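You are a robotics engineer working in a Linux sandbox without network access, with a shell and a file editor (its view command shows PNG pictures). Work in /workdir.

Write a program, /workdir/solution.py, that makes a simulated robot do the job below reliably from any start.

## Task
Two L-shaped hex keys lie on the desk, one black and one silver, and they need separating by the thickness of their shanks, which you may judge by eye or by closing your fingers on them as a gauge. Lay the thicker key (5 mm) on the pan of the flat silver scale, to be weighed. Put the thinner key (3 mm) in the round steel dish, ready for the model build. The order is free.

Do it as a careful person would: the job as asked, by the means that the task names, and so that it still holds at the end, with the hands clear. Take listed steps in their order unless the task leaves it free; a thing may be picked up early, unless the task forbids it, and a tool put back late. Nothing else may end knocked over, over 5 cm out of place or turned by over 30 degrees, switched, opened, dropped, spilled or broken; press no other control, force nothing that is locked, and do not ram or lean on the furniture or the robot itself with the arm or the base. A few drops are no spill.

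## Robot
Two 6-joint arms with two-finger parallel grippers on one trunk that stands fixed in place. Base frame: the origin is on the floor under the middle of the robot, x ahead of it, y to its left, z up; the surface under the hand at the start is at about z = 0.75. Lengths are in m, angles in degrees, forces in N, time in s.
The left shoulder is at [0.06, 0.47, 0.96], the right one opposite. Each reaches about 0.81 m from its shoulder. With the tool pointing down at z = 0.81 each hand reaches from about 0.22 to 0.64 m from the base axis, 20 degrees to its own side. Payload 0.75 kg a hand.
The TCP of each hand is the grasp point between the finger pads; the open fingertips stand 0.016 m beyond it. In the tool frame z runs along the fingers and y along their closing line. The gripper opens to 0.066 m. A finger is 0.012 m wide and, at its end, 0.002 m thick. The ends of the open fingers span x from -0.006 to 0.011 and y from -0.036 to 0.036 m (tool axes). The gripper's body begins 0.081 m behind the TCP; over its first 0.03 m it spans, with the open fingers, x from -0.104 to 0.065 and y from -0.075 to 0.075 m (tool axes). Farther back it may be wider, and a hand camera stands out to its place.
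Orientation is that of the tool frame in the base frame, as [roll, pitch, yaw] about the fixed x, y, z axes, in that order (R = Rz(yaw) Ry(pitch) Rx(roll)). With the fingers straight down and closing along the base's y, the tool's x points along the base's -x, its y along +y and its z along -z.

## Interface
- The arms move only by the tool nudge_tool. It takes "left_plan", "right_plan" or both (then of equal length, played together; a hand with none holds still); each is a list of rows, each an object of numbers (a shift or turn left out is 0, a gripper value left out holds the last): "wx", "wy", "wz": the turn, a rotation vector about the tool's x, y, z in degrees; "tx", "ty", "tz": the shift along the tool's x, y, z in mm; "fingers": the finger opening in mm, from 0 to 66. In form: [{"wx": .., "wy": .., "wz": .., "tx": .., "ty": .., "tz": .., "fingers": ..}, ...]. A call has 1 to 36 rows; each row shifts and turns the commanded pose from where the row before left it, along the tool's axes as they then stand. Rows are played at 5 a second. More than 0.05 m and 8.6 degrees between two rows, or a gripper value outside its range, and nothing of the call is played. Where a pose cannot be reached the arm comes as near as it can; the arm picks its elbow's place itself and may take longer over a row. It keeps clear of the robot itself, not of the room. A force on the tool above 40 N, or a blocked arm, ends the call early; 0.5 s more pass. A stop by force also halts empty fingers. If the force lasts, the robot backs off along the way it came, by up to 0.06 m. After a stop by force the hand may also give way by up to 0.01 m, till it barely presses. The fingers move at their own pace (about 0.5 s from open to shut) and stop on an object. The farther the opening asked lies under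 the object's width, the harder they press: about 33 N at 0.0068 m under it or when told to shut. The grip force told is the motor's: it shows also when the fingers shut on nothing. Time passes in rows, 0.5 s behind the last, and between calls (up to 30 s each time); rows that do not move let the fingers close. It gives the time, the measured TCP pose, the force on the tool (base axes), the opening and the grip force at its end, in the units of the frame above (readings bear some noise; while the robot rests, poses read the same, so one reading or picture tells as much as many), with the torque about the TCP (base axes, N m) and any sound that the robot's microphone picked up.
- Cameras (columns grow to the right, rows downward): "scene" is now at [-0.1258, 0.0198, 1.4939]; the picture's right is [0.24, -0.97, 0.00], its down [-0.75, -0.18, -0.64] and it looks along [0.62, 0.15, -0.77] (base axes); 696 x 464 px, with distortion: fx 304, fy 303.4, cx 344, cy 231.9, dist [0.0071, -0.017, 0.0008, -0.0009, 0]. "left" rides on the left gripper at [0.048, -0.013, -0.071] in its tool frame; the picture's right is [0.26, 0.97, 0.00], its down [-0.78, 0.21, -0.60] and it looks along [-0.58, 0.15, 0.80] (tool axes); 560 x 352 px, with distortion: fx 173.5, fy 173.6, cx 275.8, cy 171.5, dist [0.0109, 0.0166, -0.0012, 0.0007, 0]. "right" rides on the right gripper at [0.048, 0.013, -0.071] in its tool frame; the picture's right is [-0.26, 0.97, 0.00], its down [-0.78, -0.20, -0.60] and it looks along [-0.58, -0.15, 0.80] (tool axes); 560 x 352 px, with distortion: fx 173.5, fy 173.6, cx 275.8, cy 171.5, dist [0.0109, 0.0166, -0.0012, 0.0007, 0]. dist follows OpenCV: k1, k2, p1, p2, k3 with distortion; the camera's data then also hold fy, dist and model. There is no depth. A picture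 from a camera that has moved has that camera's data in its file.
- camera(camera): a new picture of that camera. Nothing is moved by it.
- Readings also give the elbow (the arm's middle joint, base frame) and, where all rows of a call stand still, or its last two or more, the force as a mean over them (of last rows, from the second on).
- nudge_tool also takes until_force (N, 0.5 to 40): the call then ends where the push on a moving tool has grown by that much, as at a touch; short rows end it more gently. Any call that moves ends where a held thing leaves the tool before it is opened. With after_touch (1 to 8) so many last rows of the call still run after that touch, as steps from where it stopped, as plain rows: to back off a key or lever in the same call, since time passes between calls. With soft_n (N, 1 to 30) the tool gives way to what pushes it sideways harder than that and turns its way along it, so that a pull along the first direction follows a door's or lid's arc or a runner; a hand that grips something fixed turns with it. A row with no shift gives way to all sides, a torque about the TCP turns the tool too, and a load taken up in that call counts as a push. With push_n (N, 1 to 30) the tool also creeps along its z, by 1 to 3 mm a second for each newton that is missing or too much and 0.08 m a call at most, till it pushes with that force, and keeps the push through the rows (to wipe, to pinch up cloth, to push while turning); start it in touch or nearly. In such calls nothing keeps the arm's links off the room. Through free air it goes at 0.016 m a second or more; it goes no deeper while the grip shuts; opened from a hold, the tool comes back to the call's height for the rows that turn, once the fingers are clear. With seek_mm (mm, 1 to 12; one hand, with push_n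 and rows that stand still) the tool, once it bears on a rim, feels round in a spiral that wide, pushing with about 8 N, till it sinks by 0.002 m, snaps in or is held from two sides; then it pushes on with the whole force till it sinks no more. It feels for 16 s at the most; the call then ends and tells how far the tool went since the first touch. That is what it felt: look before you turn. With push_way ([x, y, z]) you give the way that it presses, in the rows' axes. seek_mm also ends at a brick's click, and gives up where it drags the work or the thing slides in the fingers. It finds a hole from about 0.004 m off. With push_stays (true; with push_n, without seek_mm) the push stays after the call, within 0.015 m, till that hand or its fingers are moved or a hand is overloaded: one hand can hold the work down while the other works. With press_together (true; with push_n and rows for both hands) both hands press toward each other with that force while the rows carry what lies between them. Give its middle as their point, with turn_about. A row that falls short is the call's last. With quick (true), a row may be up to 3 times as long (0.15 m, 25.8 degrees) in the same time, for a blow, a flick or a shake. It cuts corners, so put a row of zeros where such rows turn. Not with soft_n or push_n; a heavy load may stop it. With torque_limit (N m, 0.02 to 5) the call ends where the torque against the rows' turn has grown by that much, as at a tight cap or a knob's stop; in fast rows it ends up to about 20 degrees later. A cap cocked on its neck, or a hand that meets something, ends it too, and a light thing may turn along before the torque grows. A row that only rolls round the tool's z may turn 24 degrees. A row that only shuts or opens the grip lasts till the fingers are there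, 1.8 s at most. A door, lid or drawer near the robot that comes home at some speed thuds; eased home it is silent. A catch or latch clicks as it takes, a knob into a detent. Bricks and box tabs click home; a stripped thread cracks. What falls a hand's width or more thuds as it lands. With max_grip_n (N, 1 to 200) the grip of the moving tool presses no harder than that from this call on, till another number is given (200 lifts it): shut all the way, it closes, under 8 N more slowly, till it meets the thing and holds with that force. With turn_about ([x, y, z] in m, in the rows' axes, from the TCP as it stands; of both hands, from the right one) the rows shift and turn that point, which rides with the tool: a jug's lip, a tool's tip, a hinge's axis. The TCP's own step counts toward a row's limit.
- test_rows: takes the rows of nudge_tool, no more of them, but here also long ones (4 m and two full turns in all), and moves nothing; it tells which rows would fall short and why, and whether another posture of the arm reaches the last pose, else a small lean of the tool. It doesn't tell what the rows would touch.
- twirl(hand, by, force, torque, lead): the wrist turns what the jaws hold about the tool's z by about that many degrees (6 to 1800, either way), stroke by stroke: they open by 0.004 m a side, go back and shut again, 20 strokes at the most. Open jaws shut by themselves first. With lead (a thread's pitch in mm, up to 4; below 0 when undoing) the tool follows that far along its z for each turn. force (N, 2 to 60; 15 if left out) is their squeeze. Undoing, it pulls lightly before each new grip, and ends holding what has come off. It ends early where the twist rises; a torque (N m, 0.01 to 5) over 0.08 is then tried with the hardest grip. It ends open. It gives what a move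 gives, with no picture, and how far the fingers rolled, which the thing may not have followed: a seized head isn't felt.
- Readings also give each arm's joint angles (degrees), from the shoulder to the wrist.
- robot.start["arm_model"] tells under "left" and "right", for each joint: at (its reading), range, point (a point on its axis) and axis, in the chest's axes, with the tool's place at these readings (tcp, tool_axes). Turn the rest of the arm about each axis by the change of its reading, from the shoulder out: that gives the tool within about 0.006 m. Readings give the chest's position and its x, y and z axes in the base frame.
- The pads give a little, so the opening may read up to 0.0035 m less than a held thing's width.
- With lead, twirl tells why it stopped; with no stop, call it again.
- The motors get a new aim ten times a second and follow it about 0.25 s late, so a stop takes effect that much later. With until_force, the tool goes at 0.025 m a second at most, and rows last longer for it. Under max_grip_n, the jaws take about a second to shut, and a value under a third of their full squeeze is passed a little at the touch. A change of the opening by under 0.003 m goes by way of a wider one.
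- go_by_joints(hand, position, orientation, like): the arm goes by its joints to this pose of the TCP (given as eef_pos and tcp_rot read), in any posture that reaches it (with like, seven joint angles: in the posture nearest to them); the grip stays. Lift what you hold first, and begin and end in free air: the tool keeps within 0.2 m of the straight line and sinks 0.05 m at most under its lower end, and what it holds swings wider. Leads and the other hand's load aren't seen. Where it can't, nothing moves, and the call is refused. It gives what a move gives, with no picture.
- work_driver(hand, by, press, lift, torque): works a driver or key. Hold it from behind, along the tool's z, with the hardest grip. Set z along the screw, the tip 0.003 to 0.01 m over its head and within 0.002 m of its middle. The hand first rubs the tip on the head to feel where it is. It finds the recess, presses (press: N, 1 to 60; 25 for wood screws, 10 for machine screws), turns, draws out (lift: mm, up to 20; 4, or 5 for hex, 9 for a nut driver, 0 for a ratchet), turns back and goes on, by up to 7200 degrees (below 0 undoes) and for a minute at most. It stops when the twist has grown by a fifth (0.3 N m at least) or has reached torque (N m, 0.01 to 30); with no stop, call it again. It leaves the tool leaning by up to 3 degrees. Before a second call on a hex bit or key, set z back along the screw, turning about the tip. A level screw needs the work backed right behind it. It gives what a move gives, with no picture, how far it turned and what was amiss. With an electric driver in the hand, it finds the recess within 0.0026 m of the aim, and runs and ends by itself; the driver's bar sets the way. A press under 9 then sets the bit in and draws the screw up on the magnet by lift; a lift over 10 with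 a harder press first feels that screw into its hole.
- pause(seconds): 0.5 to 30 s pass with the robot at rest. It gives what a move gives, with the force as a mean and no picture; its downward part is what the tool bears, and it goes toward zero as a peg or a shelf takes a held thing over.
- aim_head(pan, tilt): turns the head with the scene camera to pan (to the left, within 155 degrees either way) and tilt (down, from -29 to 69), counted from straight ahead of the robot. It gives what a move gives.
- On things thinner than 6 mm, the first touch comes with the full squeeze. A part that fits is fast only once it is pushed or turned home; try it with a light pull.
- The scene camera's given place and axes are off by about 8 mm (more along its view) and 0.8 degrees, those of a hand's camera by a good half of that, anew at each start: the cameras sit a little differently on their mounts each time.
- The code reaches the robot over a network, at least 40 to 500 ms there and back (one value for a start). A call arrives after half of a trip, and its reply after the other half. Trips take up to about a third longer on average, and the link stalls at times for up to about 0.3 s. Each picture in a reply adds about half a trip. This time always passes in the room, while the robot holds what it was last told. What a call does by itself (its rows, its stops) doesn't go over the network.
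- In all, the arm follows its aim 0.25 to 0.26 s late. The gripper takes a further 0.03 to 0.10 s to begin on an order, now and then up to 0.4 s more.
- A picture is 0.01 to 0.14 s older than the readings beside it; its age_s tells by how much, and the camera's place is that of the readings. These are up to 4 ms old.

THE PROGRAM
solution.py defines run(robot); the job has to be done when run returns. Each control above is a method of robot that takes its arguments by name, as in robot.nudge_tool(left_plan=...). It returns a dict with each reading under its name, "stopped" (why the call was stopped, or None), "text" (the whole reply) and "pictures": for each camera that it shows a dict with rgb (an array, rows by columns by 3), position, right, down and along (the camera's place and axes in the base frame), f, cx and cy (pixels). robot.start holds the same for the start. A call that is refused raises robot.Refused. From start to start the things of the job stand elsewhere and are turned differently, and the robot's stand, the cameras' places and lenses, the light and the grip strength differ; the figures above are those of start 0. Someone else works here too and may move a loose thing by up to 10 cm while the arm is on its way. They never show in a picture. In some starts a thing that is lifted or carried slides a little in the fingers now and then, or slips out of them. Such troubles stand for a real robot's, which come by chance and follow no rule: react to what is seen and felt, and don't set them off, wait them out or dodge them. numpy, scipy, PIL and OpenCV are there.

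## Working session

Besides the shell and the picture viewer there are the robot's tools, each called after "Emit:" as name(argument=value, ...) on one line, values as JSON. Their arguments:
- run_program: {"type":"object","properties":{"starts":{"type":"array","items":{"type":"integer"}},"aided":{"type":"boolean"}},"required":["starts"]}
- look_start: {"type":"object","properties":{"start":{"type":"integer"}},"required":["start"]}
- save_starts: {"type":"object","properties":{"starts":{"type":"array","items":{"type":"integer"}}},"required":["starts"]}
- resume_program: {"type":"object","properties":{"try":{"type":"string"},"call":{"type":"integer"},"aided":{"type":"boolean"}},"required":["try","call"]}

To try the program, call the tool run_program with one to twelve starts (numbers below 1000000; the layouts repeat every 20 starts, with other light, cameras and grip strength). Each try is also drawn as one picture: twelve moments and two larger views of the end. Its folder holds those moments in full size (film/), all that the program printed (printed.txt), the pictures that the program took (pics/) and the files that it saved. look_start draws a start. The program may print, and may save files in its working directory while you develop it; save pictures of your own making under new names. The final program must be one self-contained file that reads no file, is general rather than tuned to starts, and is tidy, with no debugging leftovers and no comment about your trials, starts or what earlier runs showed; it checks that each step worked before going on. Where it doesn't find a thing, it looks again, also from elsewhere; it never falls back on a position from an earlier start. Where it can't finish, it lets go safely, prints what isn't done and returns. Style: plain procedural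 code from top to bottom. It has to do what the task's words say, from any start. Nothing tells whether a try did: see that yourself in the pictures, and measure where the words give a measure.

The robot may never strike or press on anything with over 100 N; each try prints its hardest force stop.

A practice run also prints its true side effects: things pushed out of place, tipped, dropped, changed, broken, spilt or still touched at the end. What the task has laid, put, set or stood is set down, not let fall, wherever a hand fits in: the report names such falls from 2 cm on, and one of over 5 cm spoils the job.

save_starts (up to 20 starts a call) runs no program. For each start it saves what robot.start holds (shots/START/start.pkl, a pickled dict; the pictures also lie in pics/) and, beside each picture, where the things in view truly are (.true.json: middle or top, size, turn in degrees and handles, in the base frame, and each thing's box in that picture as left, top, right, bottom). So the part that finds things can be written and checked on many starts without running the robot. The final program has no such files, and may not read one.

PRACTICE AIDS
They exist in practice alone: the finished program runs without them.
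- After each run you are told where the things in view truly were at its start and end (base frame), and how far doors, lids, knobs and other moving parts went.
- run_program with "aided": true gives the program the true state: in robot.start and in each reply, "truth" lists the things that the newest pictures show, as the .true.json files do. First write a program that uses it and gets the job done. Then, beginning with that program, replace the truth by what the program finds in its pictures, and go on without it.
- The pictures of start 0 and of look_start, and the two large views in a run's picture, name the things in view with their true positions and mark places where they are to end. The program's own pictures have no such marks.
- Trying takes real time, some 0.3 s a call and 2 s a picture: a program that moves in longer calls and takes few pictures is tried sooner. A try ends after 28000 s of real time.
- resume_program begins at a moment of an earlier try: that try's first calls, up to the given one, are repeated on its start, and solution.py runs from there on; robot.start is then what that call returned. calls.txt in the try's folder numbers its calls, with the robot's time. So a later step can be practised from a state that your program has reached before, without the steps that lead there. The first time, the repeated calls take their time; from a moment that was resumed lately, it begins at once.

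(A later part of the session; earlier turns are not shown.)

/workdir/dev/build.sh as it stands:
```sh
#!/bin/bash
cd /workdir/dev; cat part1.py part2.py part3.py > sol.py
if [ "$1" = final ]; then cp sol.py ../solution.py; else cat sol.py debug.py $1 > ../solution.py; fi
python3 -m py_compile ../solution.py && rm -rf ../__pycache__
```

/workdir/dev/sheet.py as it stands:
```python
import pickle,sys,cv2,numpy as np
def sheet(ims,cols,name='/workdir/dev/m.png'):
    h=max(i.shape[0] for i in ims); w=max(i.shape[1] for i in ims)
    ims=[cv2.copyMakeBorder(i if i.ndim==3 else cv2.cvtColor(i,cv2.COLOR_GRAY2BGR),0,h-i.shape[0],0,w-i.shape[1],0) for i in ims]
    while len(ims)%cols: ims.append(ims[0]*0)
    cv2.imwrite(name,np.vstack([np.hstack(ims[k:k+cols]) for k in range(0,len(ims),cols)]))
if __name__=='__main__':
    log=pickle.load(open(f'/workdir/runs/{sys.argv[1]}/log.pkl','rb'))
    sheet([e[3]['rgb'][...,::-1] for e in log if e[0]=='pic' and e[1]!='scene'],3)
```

```bash
cd /workdir/dev; cat debug.py; echo ------; cat drop.py; echo -----; cat drop_thin.py; echo -----; cat drop_thickdish.py; echo ----; cat show.py; ls /workdir /workdir/*/ | head -80
```

```text
# ---- development wrapper
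import pickle as _pk, copy as _cp
_LOG = []
def _wrap(name):
    f = globals()[name]
    def g(*a, **k):
        st = next((x for x in a if isinstance(x, dict) and "aim" in x), None)
        args = [_cp.deepcopy(x) for x in a if x is not st and isinstance(x, (str, int, float, tuple, list, np.ndarray, dict, type(None))) and not (isinstance(x, dict) and "rgb" in x)]
        _LOG.append(("in", name, args))
        out = f(*a, **k)
        snap = None
        if st:
            r = st["reading"]
            snap = dict(t=r["time_s"], stopped=r["stopped"], truth=r.get("truth"), aim=_cp.deepcopy(st["aim"]), mount=_cp.deepcopy(st["mount"]), lags=_cp.deepcopy(st["lags"]), meas={h: measured(st, h) for h in SHOULDER},
                        reading={k2: v for k2, v in r.items() if k2 not in ("pictures", "truth")})
        _LOG.append(("out", name, args, _cp.deepcopy(out), snap))
        return out
    globals()[name] = g
for _n in "command go touch_down head_picture hand_picture find line_up pick_up carry set_down let_go lay lies_on deliver look_from park free_spot line_in_dish with_hold draw_out".split():
    if _n in globals(): _wrap(_n)
_run = run
def run(robot):
    try:
        _run(robot)
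    finally:
        _pk.dump(_LOG, open("log.pkl", "wb"))
------

# ---- development harness: leaves a key in awkward places, then lets the program deal with it
_deliver, _lay, _lies_on = deliver, lay, lies_on
_H = {"pending": None, "n": 0, "goes": 0, "rng": None}
_KIND, _AT, _COUNT = "thick", "scale", 6
def lies_on(view, kind, place):
    return False if _H["pending"] else _lies_on(view, kind, place)
def lay(robot, state, hand, key, grip, height, place):
    if not _H["pending"] or place["kind"] == "desk":
        return _lay(robot, state, hand, key, grip, height, place)
    rng, edge = _H["rng"], state["places"][_AT]
    for _ in range(500):
        out = rng.uniform(0.0, 0.02) * (0.6 if _KIND == "thin" else 1) * (1 if _AT == "scale" else rng.choice([1, -1]))
        at = edge["at"] + rng.uniform(-0.16, 0.16, (4000, 2))
        at = at[np.argmin(abs(outside(edge, at) - out) + (at[:, 0] > edge["at"][0] + 0.02))]
        heading = bearing(hand, at) + rng.uniform(-110, 110)
        if rng.random() < 0.4 and _AT == "scale":
            heading = edge["yaw"] + 90 * round((heading - edge["yaw"]) / 90) + rng.uniform(-12, 12)
        pose = np.r_[at, DESK, heading, 0, 0]
        if strain(hand, pose[None])[0] < 1.5: break
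    if carry(robot, state, hand, pose, height):
        command(robot, state, hand, [], 20, rest=3)
    print(f"HARNESS drop {_H['n']} at {(at*1000).round()} out {out*1000:.0f} heading {heading:.0f} t={state['reading']['time_s']}")
    _H["pending"], _H["goes"] = None, 0
    return False
def run(robot):
    state = {"reading": robot.start, "places": {}, "left_at": {}, "tried": [], "head_offset": np.zeros(2)}
    state["aim"] = {hand: measured(state, hand) for hand in SHOULDER}
    state["lags"] = {hand: {"up": 1.6, "down": -0.4} for hand in SHOULDER}
    state["mount"] = {hand: (np.zeros(3), 0.3) for hand in SHOULDER}
    _H["rng"] = np.random.default_rng(int(1e5 * abs(robot.start["left_eef_pos"][0] + robot.start["right_eef_pos"][2])))
    try:
        if _AT == "dish":
            state["places"]["dish"] = locate(robot, state, "dish", look_over(robot, state, *HEAD_VIEWS[0]), nearest_hand)[3]
        for _H["n"] in range(_COUNT):
            _H["pending"] = True
            for _ in range(6):
                if _H["pending"]: deliver(robot, state, _KIND)
            for goes in range(7):
                if deliver(robot, state, _KIND): break
            else:
                print("HARNESS stuck"); break
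            print(f"HARNESS recovered in {goes} goes t={state['reading']['time_s']}")
    finally:
        _pk.dump(_LOG, open("log.pkl", "wb"))
-----

# ---- development harness: leaves a key in awkward places, then lets the program deal with it
_deliver, _lay, _lies_on = deliver, lay, lies_on
_H = {"pending": None, "n": 0, "goes": 0, "rng": None}
_KIND, _AT, _COUNT = "thin", "dish", 5
def lies_on(view, kind, place):
    return False if _H["pending"] else _lies_on(view, kind, place)
def lay(robot, state, hand, key, grip, height, place):
    if not _H["pending"] or place["kind"] == "desk":
        return _lay(robot, state, hand, key, grip, height, place)
    rng, edge = _H["rng"], state["places"][_AT]
    for _ in range(500):
        out = rng.uniform(0.0, 0.03) * (0.6 if _KIND == "thin" else 1) * (1 if _AT == "scale" else rng.choice([1, -1]))
        at = edge["at"] + rng.uniform(-0.16, 0.16, (4000, 2))
        at = at[np.argmin(abs(outside(edge, at) - out) + (at[:, 0] > edge["at"][0] + 0.02))]
        heading = bearing(hand, at) + rng.uniform(-110, 110)
        if rng.random() < 0.4 and _AT == "scale":
            heading = edge["yaw"] + 90 * round((heading - edge["yaw"]) / 90) + rng.uniform(-12, 12)
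        pose = np.r_[at, DESK, heading, 0, 0]
        if strain(hand, pose[None])[0] < 1.5: break
    if carry(robot, state, hand, pose, height):
        command(robot, state, hand, [], 20, rest=3)
    print(f"HARNESS drop {_H['n']} at {(at*1000).round()} out {out*1000:.0f} heading {heading:.0f} t={state['reading']['time_s']}")
    _H["pending"], _H["goes"] = None, 0
    return False
def run(robot):
    state = {"reading": robot.start, "places": {}, "left_at": {}, "tried": [], "head_offset": np.zeros(2)}
    state["aim"] = {hand: measured(state, hand) for hand in SHOULDER}
    state["lags"] = {hand: {"up": 1.6, "down": -0.4} for hand in SHOULDER}
    state["mount"] = {hand: (np.zeros(3), 0.3) for hand in SHOULDER}
    _H["rng"] = np.random.default_rng(int(1e5 * abs(robot.start["left_eef_pos"][0] + robot.start["right_eef_pos"][2])))
    try:
        if _AT == "dish":
            state["places"]["dish"] = locate(robot, state, "dish", look_over(robot, state, *HEAD_VIEWS[0]), nearest_hand)[3]
        for _H["n"] in range(_COUNT):
            _H["pending"] = True
            for _ in range(6):
                if _H["pending"]: deliver(robot, state, _KIND)
            for goes in range(7):
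                if deliver(robot, state, _KIND): break
            else:
                print("HARNESS stuck"); break
            print(f"HARNESS recovered in {goes} goes t={state['reading']['time_s']}")
    finally:
        _pk.dump(_LOG, open("log.pkl", "wb"))
-----

# ---- development harness: leaves a key in awkward places, then lets the program deal with it
_deliver, _lay, _lies_on = deliver, lay, lies_on
_H = {"pending": None, "n": 0, "goes": 0, "rng": None}
_KIND, _AT, _COUNT = "thick", "dish", 4
def lies_on(view, kind, place):
    return False if _H["pending"] else _lies_on(view, kind, place)
def lay(robot, state, hand, key, grip, height, place):
    if not _H["pending"] or place["kind"] == "desk":
        return _lay(robot, state, hand, key, grip, height, place)
    rng, edge = _H["rng"], state["places"][_AT]
    for _ in range(500):
        out = rng.uniform(0.0, 0.035) * (0.6 if _KIND == "thin" else 1) * (1 if _AT == "scale" else rng.choice([1, -1]))
        at = edge["at"] + rng.uniform(-0.16, 0.16, (4000, 2))
        at = at[np.argmin(abs(outside(edge, at) - out) + (at[:, 0] > edge["at"][0] + 0.02))]
        heading = bearing(hand, at) + rng.uniform(-110, 110)
        if rng.random() < 0.4 and _AT == "scale":
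            heading = edge["yaw"] + 90 * round((heading - edge["yaw"]) / 90) + rng.uniform(-12, 12)
        pose = np.r_[at, DESK, heading, 0, 0]
        if strain(hand, pose[None])[0] < 1.5: break
    if carry(robot, state, hand, pose, height):
        command(robot, state, hand, [], 20, rest=3)
    print(f"HARNESS drop {_H['n']} at {(at*1000).round()} out {out*1000:.0f} heading {heading:.0f} t={state['reading']['time_s']}")
    _H["pending"], _H["goes"] = None, 0
    return False
def run(robot):
    state = {"reading": robot.start, "places": {}, "left_at": {}, "tried": [], "head_offset": np.zeros(2)}
    state["aim"] = {hand: measured(state, hand) for hand in SHOULDER}
    state["lags"] = {hand: {"up": 1.6, "down": -0.4} for hand in SHOULDER}
    state["mount"] = {hand: (np.zeros(3), 0.3) for hand in SHOULDER}
    _H["rng"] = np.random.default_rng(int(1e5 * abs(robot.start["left_eef_pos"][0] + robot.start["right_eef_pos"][2])))
    try:
        if _AT == "dish":
            state["places"]["dish"] = locate(robot, state, "dish", look_over(robot, state, *HEAD_VIEWS[0]), nearest_hand)[3]
        for _H["n"] in range(_COUNT):
            _H["pending"] = True
            for _ in range(6):
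                if _H["pending"]: deliver(robot, state, _KIND)
            for goes in range(7):
                if deliver(robot, state, _KIND): break
            else:
                print("HARNESS stuck"); break
            print(f"HARNESS recovered in {goes} goes t={state['reading']['time_s']}")
    finally:
        _pk.dump(_LOG, open("log.pkl", "wb"))
----
import pickle,sys,glob,numpy as np,cv2
from sheet import sheet
np.set_printoptions(precision=1,suppress=True,linewidth=200)
def th(t): return f"{t['kind']} {t['score']:.2f} ({t['at'][0]*1000:.0f},{t['at'][1]*1000:.0f}) {t['yaw']:.0f}"
def show(run,verbose,t0=0,t1=1e9):
    log=pickle.load(open(f'/workdir/runs/{run}/log.pkl','rb')); ims=[]; stack=[]; zs=[]; cz=[]; goal=None; t=0
    K=np.array([1000,1000,1000,1,1,1])
    def P(*a):
        if t0<=t<=t1: print(*a)
    for e in log:
        if e[0]=='in':
            stack.append(e[1])
            if e[1]=='touch_down': zs=[]
            if e[1]=='carry': cz=[]
            if e[1]=='go': goal=e[2][1]
            continue
        stack.pop(); _,name,args,out,s=e
        if s: t=s['t']
        ctx=[x for x in stack if x!='go'][-1] if [x for x in stack if x!='go'] else ''
        if name=='command':
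            h=args[0]; F=s['reading'][h+'_wrist_force']; m=s['meas'][h]
            if 'touch_down' in stack: zs.append(f"{m[2]*1000:.1f}/{(m[2]-s['aim'][h][2])*1000:.0f}")
            if 'carry' in stack: cz.append(f"{m[2]*1000-750:.0f}")
            if (verbose>1 and 'touch_down' not in stack) or s['stopped'] or not out: P(f"   {ctx} {s['t']} {h} {m*K} miss {(m-goal)[:3]*1000 if 'go' in stack else ''} w {s['reading'][h+'_gripper_width']*1000:.1f} F{np.linalg.norm(F):.0f} lags {np.array(list(s['lags'][h].values()))} {(s['stopped'] or '')[:70]}")
        elif name=='touch_down': P(f'  touch {out*1000:.1f}:',' '.join(zs[-4:] if verbose<2 else zs),'F',s['reading'][args[0]+'_wrist_force'],'pose',s['meas'][args[0]]*K)
        elif name=='carry': P('  carry z',' '.join(cz),out,f"w={s['reading'][args[0]+'_gripper_width']*1000:.1f}")
        elif name in('head_picture','hand_picture'): ims.append(out['rgb'][...,::-1]); last=s; who=args[0] if name=='hand_picture' else None
        elif name=='find':
            if verbose: P(f"  pic{len(ims)-1} {ctx}",'head' if not who else f"{who} {last['meas'][who][:4]*K[:4]}",'|',' ; '.join(th(t) for t in out[:2]))
        elif name=='with_hold':
            if out['score']>0.55 and (out['hold']!=(0,0.58) or out.get('at_edge')): P(f"  hold {th(out)} {out['hold']} height {out['height']*1000-750:.0f} edge {out.get('at_edge')}")
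        elif name=='draw_out': P('  drawn to',s['meas'][args[0]]*K)
        elif name=='free_spot': P('free spot',out and out['at']*1000)
        elif name=='line_in_dish': P(f'  line {out:.4f}')
        elif name=='deliver': P('deliver',args[0],bool(out),f"t={s['t']}")
        elif name=='pick_up': P(' pick_up',args[0],out is not None,f"t={s['t']} w={s['reading'][args[0]+'_gripper_width']*1000:.1f}")
    return ims
if __name__=='__main__':
    ims=show(sys.argv[1],int(sys.argv[2]) if len(sys.argv)>2 else 1,*map(float,sys.argv[4:6]))
    if len(sys.argv)>3 and sys.argv[3]!='-': sheet([ims[int(i)] for i in sys.argv[3].split(',')],3)
    else: sheet([cv2.resize(i,(420,264),interpolation=cv2.INTER_AREA) for i in ims],4)
/workdir:
dev
pics
runs
shots
solution.py
start0

/workdir/dev/:
build.sh
collect.py
crop.py
data.py
debug.py
drop.py
drop_thickdish.py
drop_thin.py
extra.py
fing.pkl
fing.py
fing2.py
logs.py
m.png
m0.png
m1.png
m2.png
m24.png
part1.py
part1_v3.py
part2.py
part2_v3.py
part3.py
part3_v1.py
part3_v2.py
part3_v3.py
probe.py
see.py
sheet.py
show.py
sol.py
t_col.py
t_dish.py
t_dishpic.py
t_find.py
t_loose.py
t_mask.py
t_scale.py
t_touch.py
t_true.py
truth.py

/workdir/pics/:

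/workdir/runs/:
002_start0
003_start0
003_start1
003_start10
003_start5
004_start13
004_start16
004_start18
004_start2
004_start3
004_start4
004_start6
004_start7
004_start8
004_start9
005_start5
006_start2
006_start5
006_start7
007_start21
007_start24
007_start30
007_start33
007_start36
007_start38
008_start1
```

Emit:
run_program(starts=[65,69,70], aided=true)

```text
start 65: the program ran to its end; ended at 258 s after 149 calls; force stops 0; side effects: none; picture: runs/013_start65/film.png
truly, at the start (base frame, m): 5 mm black hex key middle [0.411, 0.042, 0.752], turned 50.0 degrees; parts scale pan top [0.608, 0.07, 0.768], turned -90.0 degrees; 3 mm silver hex key middle [0.462, -0.268, 0.751], turned 165.0 degrees; steel parts dish middle [0.475, -0.126, 0.76], turned -140.0 degrees; steel washer middle [0.503, -0.126, 0.755], turned -140.0 degrees; steel washer middle [0.493, -0.107, 0.755], turned -100.0 degrees; parts scale tare button middle [0.504, 0.015, 0.769], slid to -0.0 (shut 0.0, open 0.002); parts scale middle [0.59, 0.07, 0.759], turned -90.0 degrees; hub carrier middle [0.618, -0.464, 0.766], turned -70.0 degrees; drive shaft middle [0.678, -0.39, 0.753], turned -94.0 degrees
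truly, at the end (base frame, m): 5 mm black hex key middle [0.612, 0.068, 0.77], turned -116.0 degrees; parts scale pan top [0.608, 0.07, 0.768], turned -90.0 degrees; 3 mm silver hex key middle [0.462, -0.268, 0.751], turned 165.0 degrees; steel parts dish middle [0.475, -0.126, 0.76], turned -140.0 degrees; parts scale middle [0.59, 0.07, 0.759], turned -90.0 degrees; parts scale tare button middle [0.504, 0.015, 0.769], slid to -0.0 (shut 0.0, open 0.002); small screwdriver middle [0.685, 0.314, 0.758], turned 7.0 degrees; steel washer middle [0.493, -0.107, 0.755], turned -100.0 degrees; steel washer middle [0.503, -0.126, 0.755], turned -140.0 degrees; white cap middle [0.76, 0.261, 0.758], turned 39.0 degrees; thread lock tube middle [0.779, 0.238, 0.756], turned 39.0 degrees; cocktail stick middle [0.823, 0.242, 0.751], turned -18.0 degrees; right suspension arm middle [0.892, 0.019, 0.779], turned to -0.0 degrees (shut 0.0, open 22.0); gearbox cover middle [0.788, -0.182, 0.761], turned 176.0 degrees; art brush middle [0.715, 0.43, 0.755], turned 2.0 degrees; cocktail stick middle [0.885, 0.275, 0.751], turned -59.0 degrees
truly, parts that move: parts scale tare button slides from 0 (shut) to 2 (open) mm: -0 at the start, -0 to -0 on the way, -0 at the end; shock absorber rod slides from 0 (shut) to 11 (open) mm: -0 at the start, -0 to -0 on the way, -0 at the end; right suspension arm turns from 0 (shut) to 22 (open) degrees: -0 at the start, -0 to -0 on the way, -0 at the end; crown gear turns from 0 (shut) to 360 (open) degrees: -0 at the start, -0 to -0 on the way, -0 at the end; left suspension arm turns from 0 (shut) to 22 (open) degrees: -0 at the start, -0 to -0 on the way, -0 at the end
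The fingers could not be lined up with the thick key; looking again.
Holding the thick key; the fingers read 4.8 mm.
HARNESS drop 0 at [480. 148.] out 5 heading 48 t=52.5
Holding the thick key; the fingers read 4.4 mm.
HARNESS recovered in 1 goes t=123.8
The fingers could not be lined up with the thick key; looking again.
The fingers could not be lined up with the thick key; looking again.
The fingers could not be lined up with the thick key; looking again.
The fingers could not be lined up with the thick key; looking again.
The fingers could not be lined up with the thick key; looking again.
The fingers could not be lined up with the thick key; looking again.
The fingers could not be lined up with the thick key; looking again.
The fingers could not be lined up with the thick key; looking again.
The fingers could not be lined up with the thick key; looking again.
The fingers could not be lined up with the thick key; looking again.
The fingers could not be lined up with the thick key; looking again.
The fingers could not be lined up with the thick key; looking again.
The fingers could not be lined up with the thick key; looking again.
HARNESS stuck

start 69: the program ran to its end; ended at 552 s after 453 calls; force stops 0; side effects: none; picture: runs/013_start69/film.png
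truly, at the start (base frame, m): 5 mm black hex key middle [0.316, 0.273, 0.752], turned -46.0 degrees; parts scale pan top [0.508, 0.17, 0.768], turned -90.0 degrees; 3 mm silver hex key middle [0.419, 0.004, 0.751], turned 13.0 degrees; steel parts dish middle [0.482, -0.082, 0.76], turned -67.0 degrees; steel washer middle [0.469, -0.059, 0.755], turned -27.0 degrees; steel washer middle [0.49, -0.055, 0.755], turned -68.0 degrees; parts scale tare button middle [0.404, 0.115, 0.769], slid to -0.0 (shut 0.0, open 0.002); small screwdriver middle [0.585, 0.414, 0.758], turned 7.0 degrees; parts scale middle [0.49, 0.17, 0.759], turned -90.0 degrees; thread lock tube middle [0.679, 0.338, 0.756], turned 39.0 degrees; art brush middle [0.615, 0.53, 0.755], turned 2.0 degrees; drive shaft middle [0.578, -0.29, 0.753], turned -94.0 degrees; art brush middle [0.6, 0.558, 0.755], turned -1.0 degrees; hub carrier middle [0.518, -0.364, 0.766], turned -70.0 degrees; drive shaft middle [0.6, -0.29, 0.753], turned -84.0 degrees; gearbox cover middle [0.688, -0.082, 0.761], turned 176.0 degrees
truly, at the end (base frame, m): 5 mm black hex key middle [0.509, 0.174, 0.77], turned -25.0 degrees; parts scale pan top [0.508, 0.17, 0.768], turned -90.0 degrees; 3 mm silver hex key middle [0.419, 0.004, 0.751], turned 13.0 degrees; steel parts dish middle [0.482, -0.082, 0.76], turned -67.0 degrees; hub carrier middle [0.517, -0.411, 0.766], turned -120.0 degrees; hub carrier middle [0.518, -0.364, 0.766], turned -70.0 degrees; model shock absorber middle [0.517, -0.465, 0.757], turned -90.0 degrees; model shock absorber middle [0.517, -0.5, 0.757], turned -90.0 degrees; shock absorber rod middle [0.542, -0.465, 0.757], slid to -0.0 (shut 0.0, open 0.011); small screwdriver middle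 [0.585, 0.414, 0.758], turned 7.0 degrees; tester knob middle [0.62, -0.445, 0.782], turned to 45.0 degrees (shut 0.0, open 135.0); drive shaft middle [0.578, -0.29, 0.753], turned -94.0 degrees; parts scale middle [0.49, 0.17, 0.759], turned -90.0 degrees; parts scale tare button middle [0.404, 0.115, 0.769], slid to -0.0 (shut 0.0, open 0.002); servo tester middle [0.631, -0.445, 0.763], turned -90.0 degrees; drive shaft middle [0.6, -0.29, 0.753], turned -84.0 degrees
truly, parts that move: parts scale tare button slides from 0 (shut) to 2 (open) mm: -0 at the start, -0 to -0 on the way, -0 at the end; shock absorber rod slides from 0 (shut) to 11 (open) mm: -0 at the start, -0 to -0 on the way, -0 at the end; tester switch slides from 0 (shut) to 10 (open) mm: 0 at the start, 0 to 0 on the way, 0 at the end; tester knob turns from 0 (shut) to 135 (open) degrees: 45 at the start, 45 to 45 on the way, 45 at the end; right suspension arm turns from 0 (shut) to 22 (open) degrees: -0 at the start, -0 to -0 on the way, -0 at the end; crown gear turns from 0 (shut) to 360 (open) degrees: -0 at the start, -0 to -0 on the way, -0 at the end; pinion shaft turns from 0 (shut) to 360 (open) degrees: -0 at the start, -0 to -0 on the way, -0 at the end
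Holding the thick key; the fingers read 4.8 mm.
HARNESS drop 0 at [375.  81.] out 6 heading -115 t=34.4
Holding the thick key; the fingers read 4.2 mm.
HARNESS recovered in 1 goes t=96.9
Holding the thick key; the fingers read 4.8 mm.
HARNESS drop 1 at [361. 142.] out 17 heading -113 t=129.6
Holding the thick key; the fingers read 4.8 mm.
HARNESS recovered in 1 goes t=192.5
Holding the thick key; the fingers read 4.8 mm.
HARNESS drop 2 at [367. 169.] out 3 heading -137 t=223.9
Holding the thick key; the fingers read 4.8 mm.
HARNESS recovered in 1 goes t=282.2
Holding the thick key; the fingers read 4.8 mm.
HARNESS drop 3 at [429.  85.] out 1 heading -98 t=311.9
Holding the thick key; the fingers read 4.2 mm.
HARNESS recovered in 1 goes t=364.6
Holding the thick key; the fingers read 4.8 mm.
HARNESS drop 4 at [459.  71.] out 9 heading -95 t=398.6
Holding the thick key; the fingers read 3.2 mm.
HARNESS recovered in 1 goes t=462.0
Holding the thick key; the fingers read 4.8 mm.
HARNESS drop 5 at [378. 135.] out 0 heading -11 t=492.2
Holding the thick key; the fingers read 1.9 mm.
HARNESS recovered in 1 goes t=552.3

start 70: the program ran to its end; ended at 589 s after 484 calls; force stops 0; side effects: none; picture: runs/013_start70/film.png
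truly, at the start (base frame, m): 5 mm black hex key middle [0.326, -0.023, 0.752], turned -90.0 degrees; parts scale pan top [0.479, -0.239, 0.768], turned -135.0 degrees; 3 mm silver hex key middle [0.257, -0.279, 0.751], turned -51.0 degrees; steel parts dish middle [0.262, -0.432, 0.76], turned -179.0 degrees; steel washer middle [0.288, -0.429, 0.755], turned -139.0 degrees; steel washer middle [0.284, -0.45, 0.755], turned -180.0 degrees; parts scale tare button middle [0.367, -0.204, 0.769], slid to -0.0 (shut 0.0, open 0.002); gearbox cover middle [0.429, -0.544, 0.761], turned 131.0 degrees; parts scale middle [0.467, -0.226, 0.759], turned -135.0 degrees; drive shaft middle [0.219, -0.629, 0.753], turned -129.0 degrees; model rear wing middle [0.276, -0.7, 0.781], turned -51.0 degrees; right suspension arm middle [0.644, -0.476, 0.779], turned to -0.0 degrees (shut 0.0, open 22.0); model car chassis middle [0.546, -0.646, 0.766], turned 136.0 degrees; small screwdriver middle [0.707, -0.121, 0.758], turned -38.0 degrees; crown gear middle [0.68, -0.517, 0.782], turned to -0.0 degrees (shut 0.0, open 360.0); drive cup middle [0.697, -0.369, 0.756], turned 2.0 degrees
truly, at the end (base frame, m): 5 mm black hex key middle [0.484, -0.33, 0.752], turned -11.0 degrees; parts scale pan top [0.48, -0.239, 0.768], turned -135.0 degrees; 3 mm silver hex key middle [0.257, -0.279, 0.751], turned -51.0 degrees; steel parts dish middle [0.262, -0.432, 0.76], turned -179.0 degrees; parts scale middle [0.467, -0.226, 0.759], turned -135.0 degrees; parts scale tare button middle [0.367, -0.204, 0.769], slid to -0.0 (shut 0.0, open 0.002); steel washer middle [0.288, -0.429, 0.755], turned -139.0 degrees; gearbox cover middle [0.429, -0.544, 0.761], turned 131.0 degrees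; steel washer middle [0.284, -0.45, 0.755], turned -180.0 degrees; right suspension arm middle [0.644, -0.476, 0.779], turned to -0.0 degrees (shut 0.0, open 22.0); drive cup middle [0.697, -0.369, 0.756], turned 2.0 degrees; pinion in its bearings middle [0.659, -0.532, 0.782], turned 136.0 degrees; pinion shaft middle [0.659, -0.532, 0.782], turned to -0.0 degrees (shut 0.0, open 360.0); crown gear middle [0.68, -0.517, 0.782], turned to -0.0 degrees (shut 0.0, open 360.0); thread lock tube middle [0.72, -0.241, 0.756], turned -6.0 degrees; white cap middle [0.722, -0.211, 0.758], turned -6.0 degrees
truly, parts that move: parts scale tare button slides from 0 (shut) to 2 (open) mm: -0 at the start, -0 to -0 on the way, -0 at the end; right suspension arm turns from 0 (shut) to 22 (open) degrees: -0 at the start, -0 to -0 on the way, -0 at the end; crown gear turns from 0 (shut) to 360 (open) degrees: -0 at the start, -0 to -0 on the way, -0 at the end; left suspension arm turns from 0 (shut) to 22 (open) degrees: -0 at the start, -0 to -0 on the way, -0 at the end; tester knob turns from 0 (shut) to 135 (open) degrees: 45 at the start, 45 to 45 on the way, 45 at the end; pinion shaft turns from 0 (shut) to 360 (open) degrees: -0 at the start, -0 to -0 on the way, -0 at the end
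Holding the thick key; the fingers read 4.6 mm.
HARNESS drop 0 at [ 464. -354.] out 2 heading -14 t=45.3
Holding the thick key; the fingers read 4.8 mm.
HARNESS recovered in 1 goes t=99.8
Holding the thick key; the fingers read 4.8 mm.
HARNESS drop 1 at [ 481. -379.] out 9 heading 142 t=135.7
The thick key is not to be seen.
The thick key is not to be seen.
The thick key is not to be seen.
The thick key is not to be seen.
The thick key is not to be seen.
The thick key is not to be seen.
The thick key is not to be seen.
HARNESS stuck
```

```bash
cd /workdir/dev; python3 show.py 013_start65 1 - 120 200 | cut -c1-220 | head -70
```

```text
  pic12 deliver head | scale 0.48 (591,59) 1
  pic12 lies_on head | thick 0.60 (602,63) -118 ; thick 0.23 (618,5) 156
deliver thick True t=123.8
  pic13 deliver head | scale 0.48 (591,59) 1
  pic13 deliver head | thin 0.71 (463,-270) -13 ; thick 0.60 (619,65) -119
  pic13 deliver head | thick 0.62 (601,62) -119
  pic14 deliver left [558.   95.4 883.2 -36.7] | thick 0.89 (608,57) -119 ; thin 0.41 (611,2) 149
deliver thick False t=131.3
  pic15 deliver head | scale 0.47 (591,59) 1
  pic15 deliver head | thin 0.71 (463,-270) -14 ; thick 0.60 (621,65) -116
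  pic15 deliver head | thick 0.61 (603,63) -116
  hold thick 0.61 (603,63) -116 (0, 0.38) height 20 edge False
  pic16 deliver left [560.3  97.2 885.4 -36.3] | thick 0.89 (607,57) -117 ; thin 0.41 (612,1) 151
deliver thick False t=142.2
  pic17 deliver head | scale 0.48 (591,59) 1
  pic17 deliver head | thin 0.71 (463,-270) -14 ; thick 0.61 (620,64) -117
  pic17 deliver head | thick 0.62 (602,63) -117
  hold thick 0.62 (602,63) -117 (0, 0.78) height 20 edge False
  pic18 deliver left [558.1  92.3 886.2 -36.5] | thick 0.89 (607,56) -118 ; thin 0.42 (614,1) 152
deliver thick False t=153.0
  pic19 deliver head | scale 0.48 (591,59) 1
  pic19 deliver head | thin 0.71 (463,-270) -14 ; thick 0.60 (620,64) -115
  pic19 deliver head | thick 0.62 (602,63) -116
  hold thick 0.62 (602,63) -116 (0, 0.16) height 20 edge False
  pic20 deliver left [558.6  95.9 883.8 -36.8] | thick 0.90 (608,57) -117 ; thin 0.42 (612,2) 153
deliver thick False t=163.6
  pic21 deliver head | scale 0.47 (591,59) 1
  pic21 deliver head | thin 0.71 (463,-270) -14 ; thick 0.59 (620,64) -116
  pic21 deliver head | thick 0.60 (602,62) -117
  hold thick 0.60 (602,62) -117 (1, 0.7) height 20 edge False
  pic22 deliver left [563.9  94.5 883.4 -36.7] | thick 0.88 (608,58) -117 ; thin 0.41 (612,2) 151
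deliver thick False t=174.2
  pic23 deliver head | scale 0.48 (591,59) 1
  pic23 deliver head | thin 0.72 (463,-270) -14 ; thick 0.61 (621,65) -116
  pic23 deliver head | thick 0.63 (602,63) -116
  hold thick 0.63 (602,63) -116 (1, 0.7) height 20 edge False
  pic24 deliver left [560.5  95.4 885.7 -36.6] | thick 0.87 (608,57) -117 ; thin 0.41 (613,1) 152
deliver thick False t=184.6
  pic25 deliver head | scale 0.48 (591,59) 1
  pic25 deliver head | thin 0.71 (463,-270) -14 ; thick 0.61 (621,65) -117
  pic25 deliver head | thick 0.62 (602,63) -117
  hold thick 0.62 (602,63) -117 (1, 0.7) height 20 edge False
  pic26 deliver left [564.2  96.1 885.9 -36.4] | thick 0.89 (608,57) -118 ; thin 0.42 (609,3) 147
deliver thick False t=194.9
  pic27 deliver head | scale 0.48 (591,59) 1
  pic27 deliver head | thin 0.71 (463,-270) -13 ; thick 0.60 (620,64) -116
  pic27 deliver head | thick 0.61 (602,62) -116
  hold thick 0.61 (602,62) -116 (1, 0.7) height 20 edge False
```

```bash
cd /workdir/dev; python3 show.py 013_start70 1 - 95 230 | cut -c1-220 | head -90
```

```text
  pic9 deliver head | scale 0.41 (461,-223) -45
  pic9 lies_on head | thick 0.83 (484,-214) 168 ; thick 0.39 (436,-253) 88
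deliver thick True t=99.8
  pic10 deliver head | scale 0.42 (461,-223) -45
  pic10 deliver head | thick 0.83 (500,-220) 168 ; thin 0.71 (240,-282) 128
  pic10 deliver head | thick 0.84 (485,-214) 167
  pic11 deliver right [ 472.6 -224.7  887.1   30.6] | thick 0.74 (478,-212) 161 ; thin 0.37 (397,-124) -142
  pic12 line_up right [ 475.3 -212.   819.8  -19. ] | thick 0.85 (481,-218) 161
  pic13 line_up right [ 473.5 -216.2  784.1  -18.5] | thick 0.82 (485,-222) 161
  touch 1.7: 772.6/4 770.0/5 769.8/7 769.7/10 F [0.6, 0.9, 14.1] pose [ 472.9 -216.1  769.7  -18.3    0.2    0.2]
  drawn to [ 474.2 -215.5  769.5  -18.3    0.3    0.3]
 pick_up right True t=122.8 w=4.8
  carry z 37 42 44 41 42 42 True w=4.8
deliver thick False t=135.7
  pic14 deliver head | scale 0.42 (462,-231) -45
  pic14 lies_on head | 
  pic14 deliver head | thin 0.70 (241,-290) 128 ; thick 0.43 (362,251) -156
  pic15 deliver head | thin 0.71 (241,-295) 129
  pic16 deliver head | thin 0.67 (241,-285) 128
  pic17 deliver right [ 461.2 -383.4  950.5   12.1] | thick 0.40 (474,-324) -19 ; thick 0.37 (521,-314) -143
  pic17 deliver right [ 461.2 -383.4  950.5   12.1] | thick 0.52 (472,-326) -18
  pic18 deliver right [ 461.2 -330.8  889.9   18.9] | thick 0.43 (462,-334) -19 ; thick 0.32 (408,-275) 128
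  pic19 deliver right [ 449.8 -334.2  979.1   19. ] | thick 0.46 (461,-324) -18 ; thick 0.22 (392,-256) 126
  pic20 deliver left [351.  260.3 872.8 -35.6] | thin 0.41 (449,327) -158 ; thin 0.38 (441,203) -123
  pic21 deliver left [342.8 265.3 973.9 -36. ] | thick 0.44 (497,346) -162
  pic22 deliver left [318.2 118.5 950.2 -53.6] | thick 0.42 (464,251) -146 ; thin 0.35 (444,206) 134
  pic23 deliver left [448.6 255.1 871.2 -28.7] | thick 0.44 (531,325) -151 ; thick 0.29 (496,210) -133
  pic24 deliver left [440.9 262.6 962.3 -28.4] | thick 0.39 (558,341) -152
  pic25 deliver left [312.9 330.7 948.5 -28.9] | thick 0.53 (479,260) -34 ; thick 0.51 (449,226) -122
  pic26 deliver left [463.9 266.4 870.  -27. ] | thick 0.30 (548,336) -152 ; thick 0.23 (509,224) -134
  pic27 deliver left [457.5 271.8 966.8 -26.6] | thick 0.34 (571,347) 28 ; thick 0.16 (542,312) -39
  pic28 deliver left [457.8 137.5 948.5 -39.6] | thin 0.37 (347,50) -133 ; thick 0.35 (534,232) -133
  pic29 deliver left [479.7 324.7 945.3 -18.8] | thick 0.53 (589,379) -156 ; thick 0.48 (648,401) 16
  pic30 deliver left [573.8 378.5 863.8 -10. ] | thick 0.49 (637,409) -158 ; thick 0.36 (676,421) -158
  pic31 deliver left [558.9 385.8 962.5  -9.8] | thick 0.42 (654,417) -165 ; thick 0.31 (692,428) -160
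  pic32 deliver right [ 320.4 -120.   942.8   53.6] | thick 0.46 (354,-277) 129 ; thin 0.45 (373,-156) 39
  pic33 deliver right [ 346.9 -280.8  875.4   33.2] | thick 0.41 (374,-258) 129 ; thick 0.32 (397,-290) 122
  pic34 deliver right [ 334.  -288.7  970.6   33.2] | thick 0.31 (362,-246) 122 ; thick 0.26 (386,-280) 131
  pic35 deliver right [ 311.9 -324.9  953.4   29.5] | thin 0.77 (235,-258) 123 ; thick 0.40 (376,-253) 130
  pic35 deliver right [ 311.9 -324.9  953.4   29.5] | thick 0.49 (371,-258) 129
  pic36 deliver right [ 460.2 -138.1  943.6   39.6] | thin 0.33 (397,-115) -131 ; thick 0.30 (405,-160) 141
  pic37 deliver right [ 481.6 -324.4  945.8   19. ] | thick 0.43 (464,-325) -19 ; thin 0.36 (517,-311) -114
  pic37 deliver right [ 481.6 -324.4  945.8   19. ] | thick 0.46 (463,-325) -19
deliver thick False t=203.0
  pic38 deliver head | scale 0.42 (462,-231) -45
  pic38 lies_on head | 
  pic38 deliver head | thin 0.68 (242,-290) 128 ; thick 0.46 (346,193) 135
  pic39 deliver head | thin 0.74 (241,-295) 129
  pic40 deliver head | thin 0.71 (241,-285) 127
  pic41 deliver right [ 462.6 -382.5  943.8   12.2] | thick 0.35 (476,-325) -19 ; thick 0.34 (520,-316) -144
  pic42 deliver left [333.9 204.1 869.9 -43.7] | thin 0.42 (435,165) 59 ; thick 0.37 (448,295) -152
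  pic43 deliver left [328.1 209.2 977.5 -43.9] | thin 0.37 (232,179) 130 ; thin 0.31 (456,168) 52
  pic44 deliver left [349.4 255.3 871.9 -36.2] | thick 0.48 (459,329) -157 ; thin 0.36 (442,205) 57
  pic45 deliver left [339.2 265.4 967.  -36.2] | thick 0.48 (499,348) 21 ; thick 0.28 (270,252) -136
  pic46 deliver left [316.7 120.4 947.1 -53.5] | thick 0.42 (464,253) -147 ; thin 0.33 (444,204) -47
```

```bash
cd /workdir/dev; python3 show.py 013_start70 0 14,17,18,19,37,25 0 1 >/dev/null; echo ok
```

```text
ok
```

View /workdir/dev/m.png

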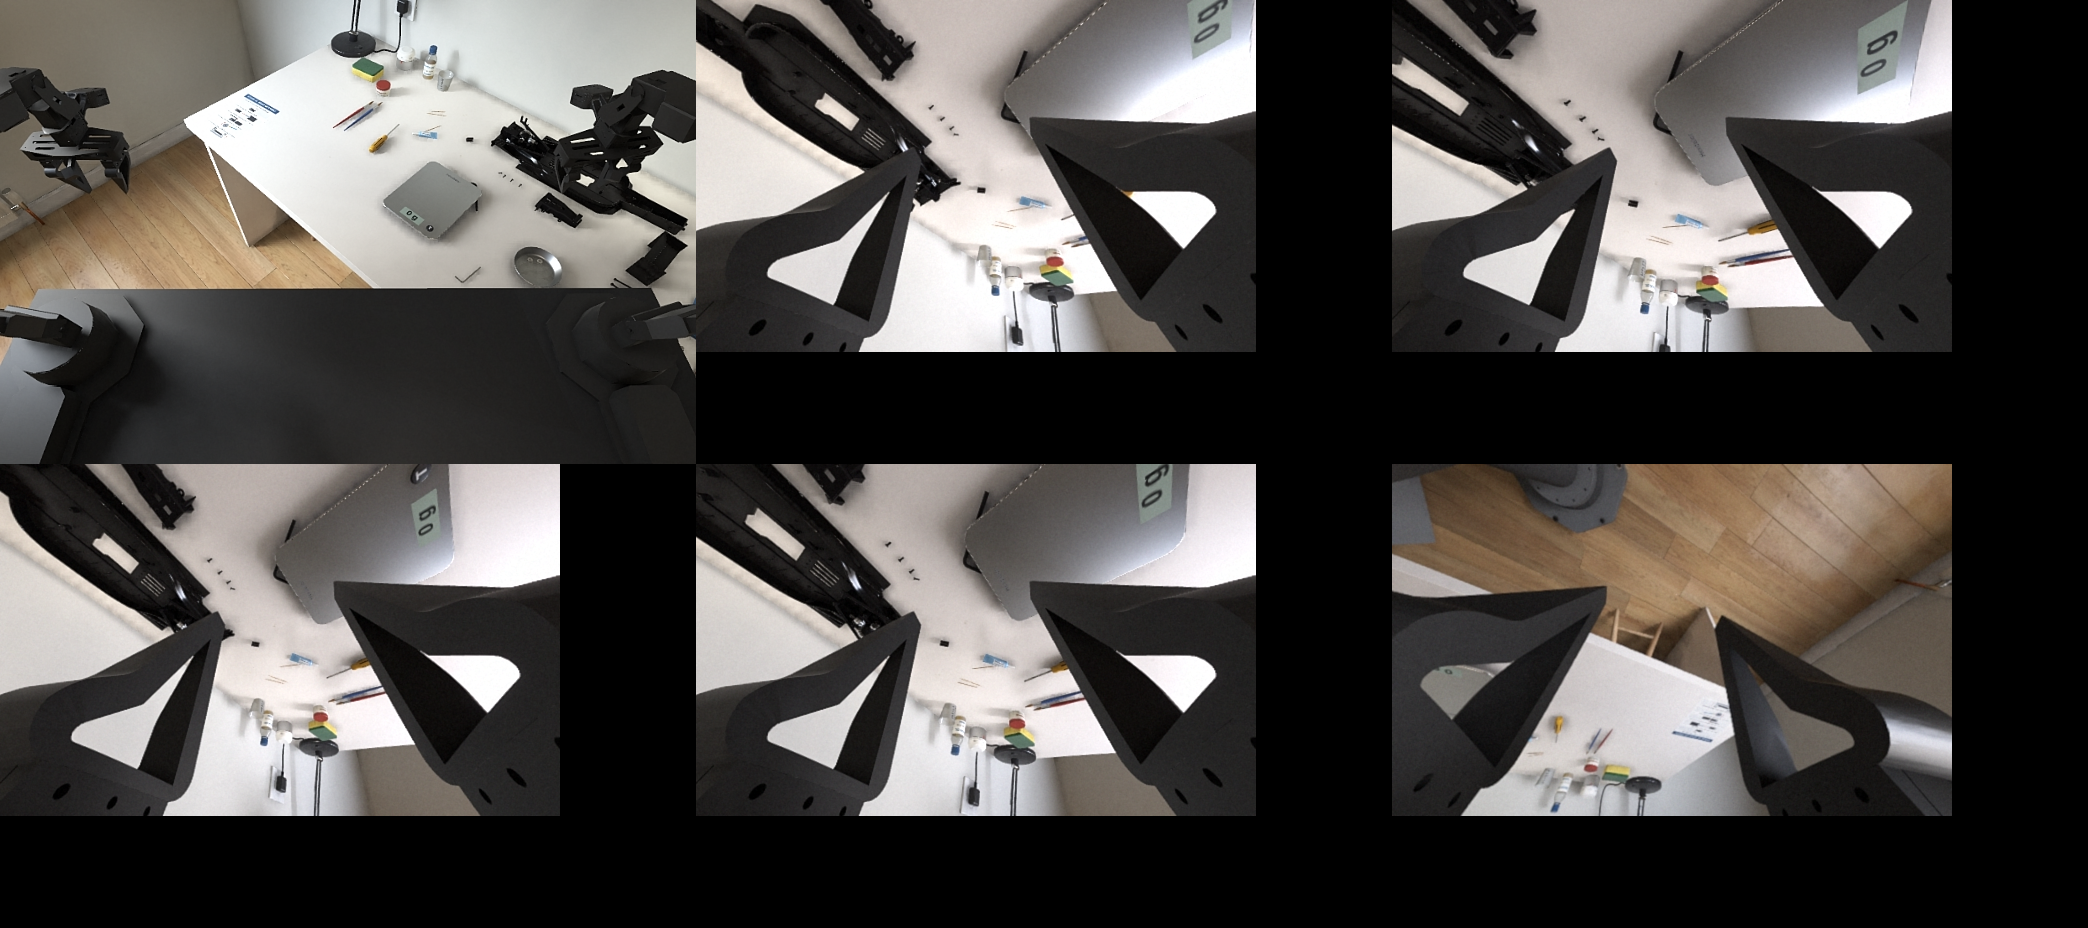

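```bash
cd /workdir/dev; cp part1.py part1_v4.py; cp part2.py part2_v4.py; cp part3.py part3_v4.py; ./build.sh; tail -5 ../solution.py
```

```text
def run(robot):
    try:
        _run(robot)
    finally:
        _pk.dump(_LOG, open("log.pkl", "wb"))
```

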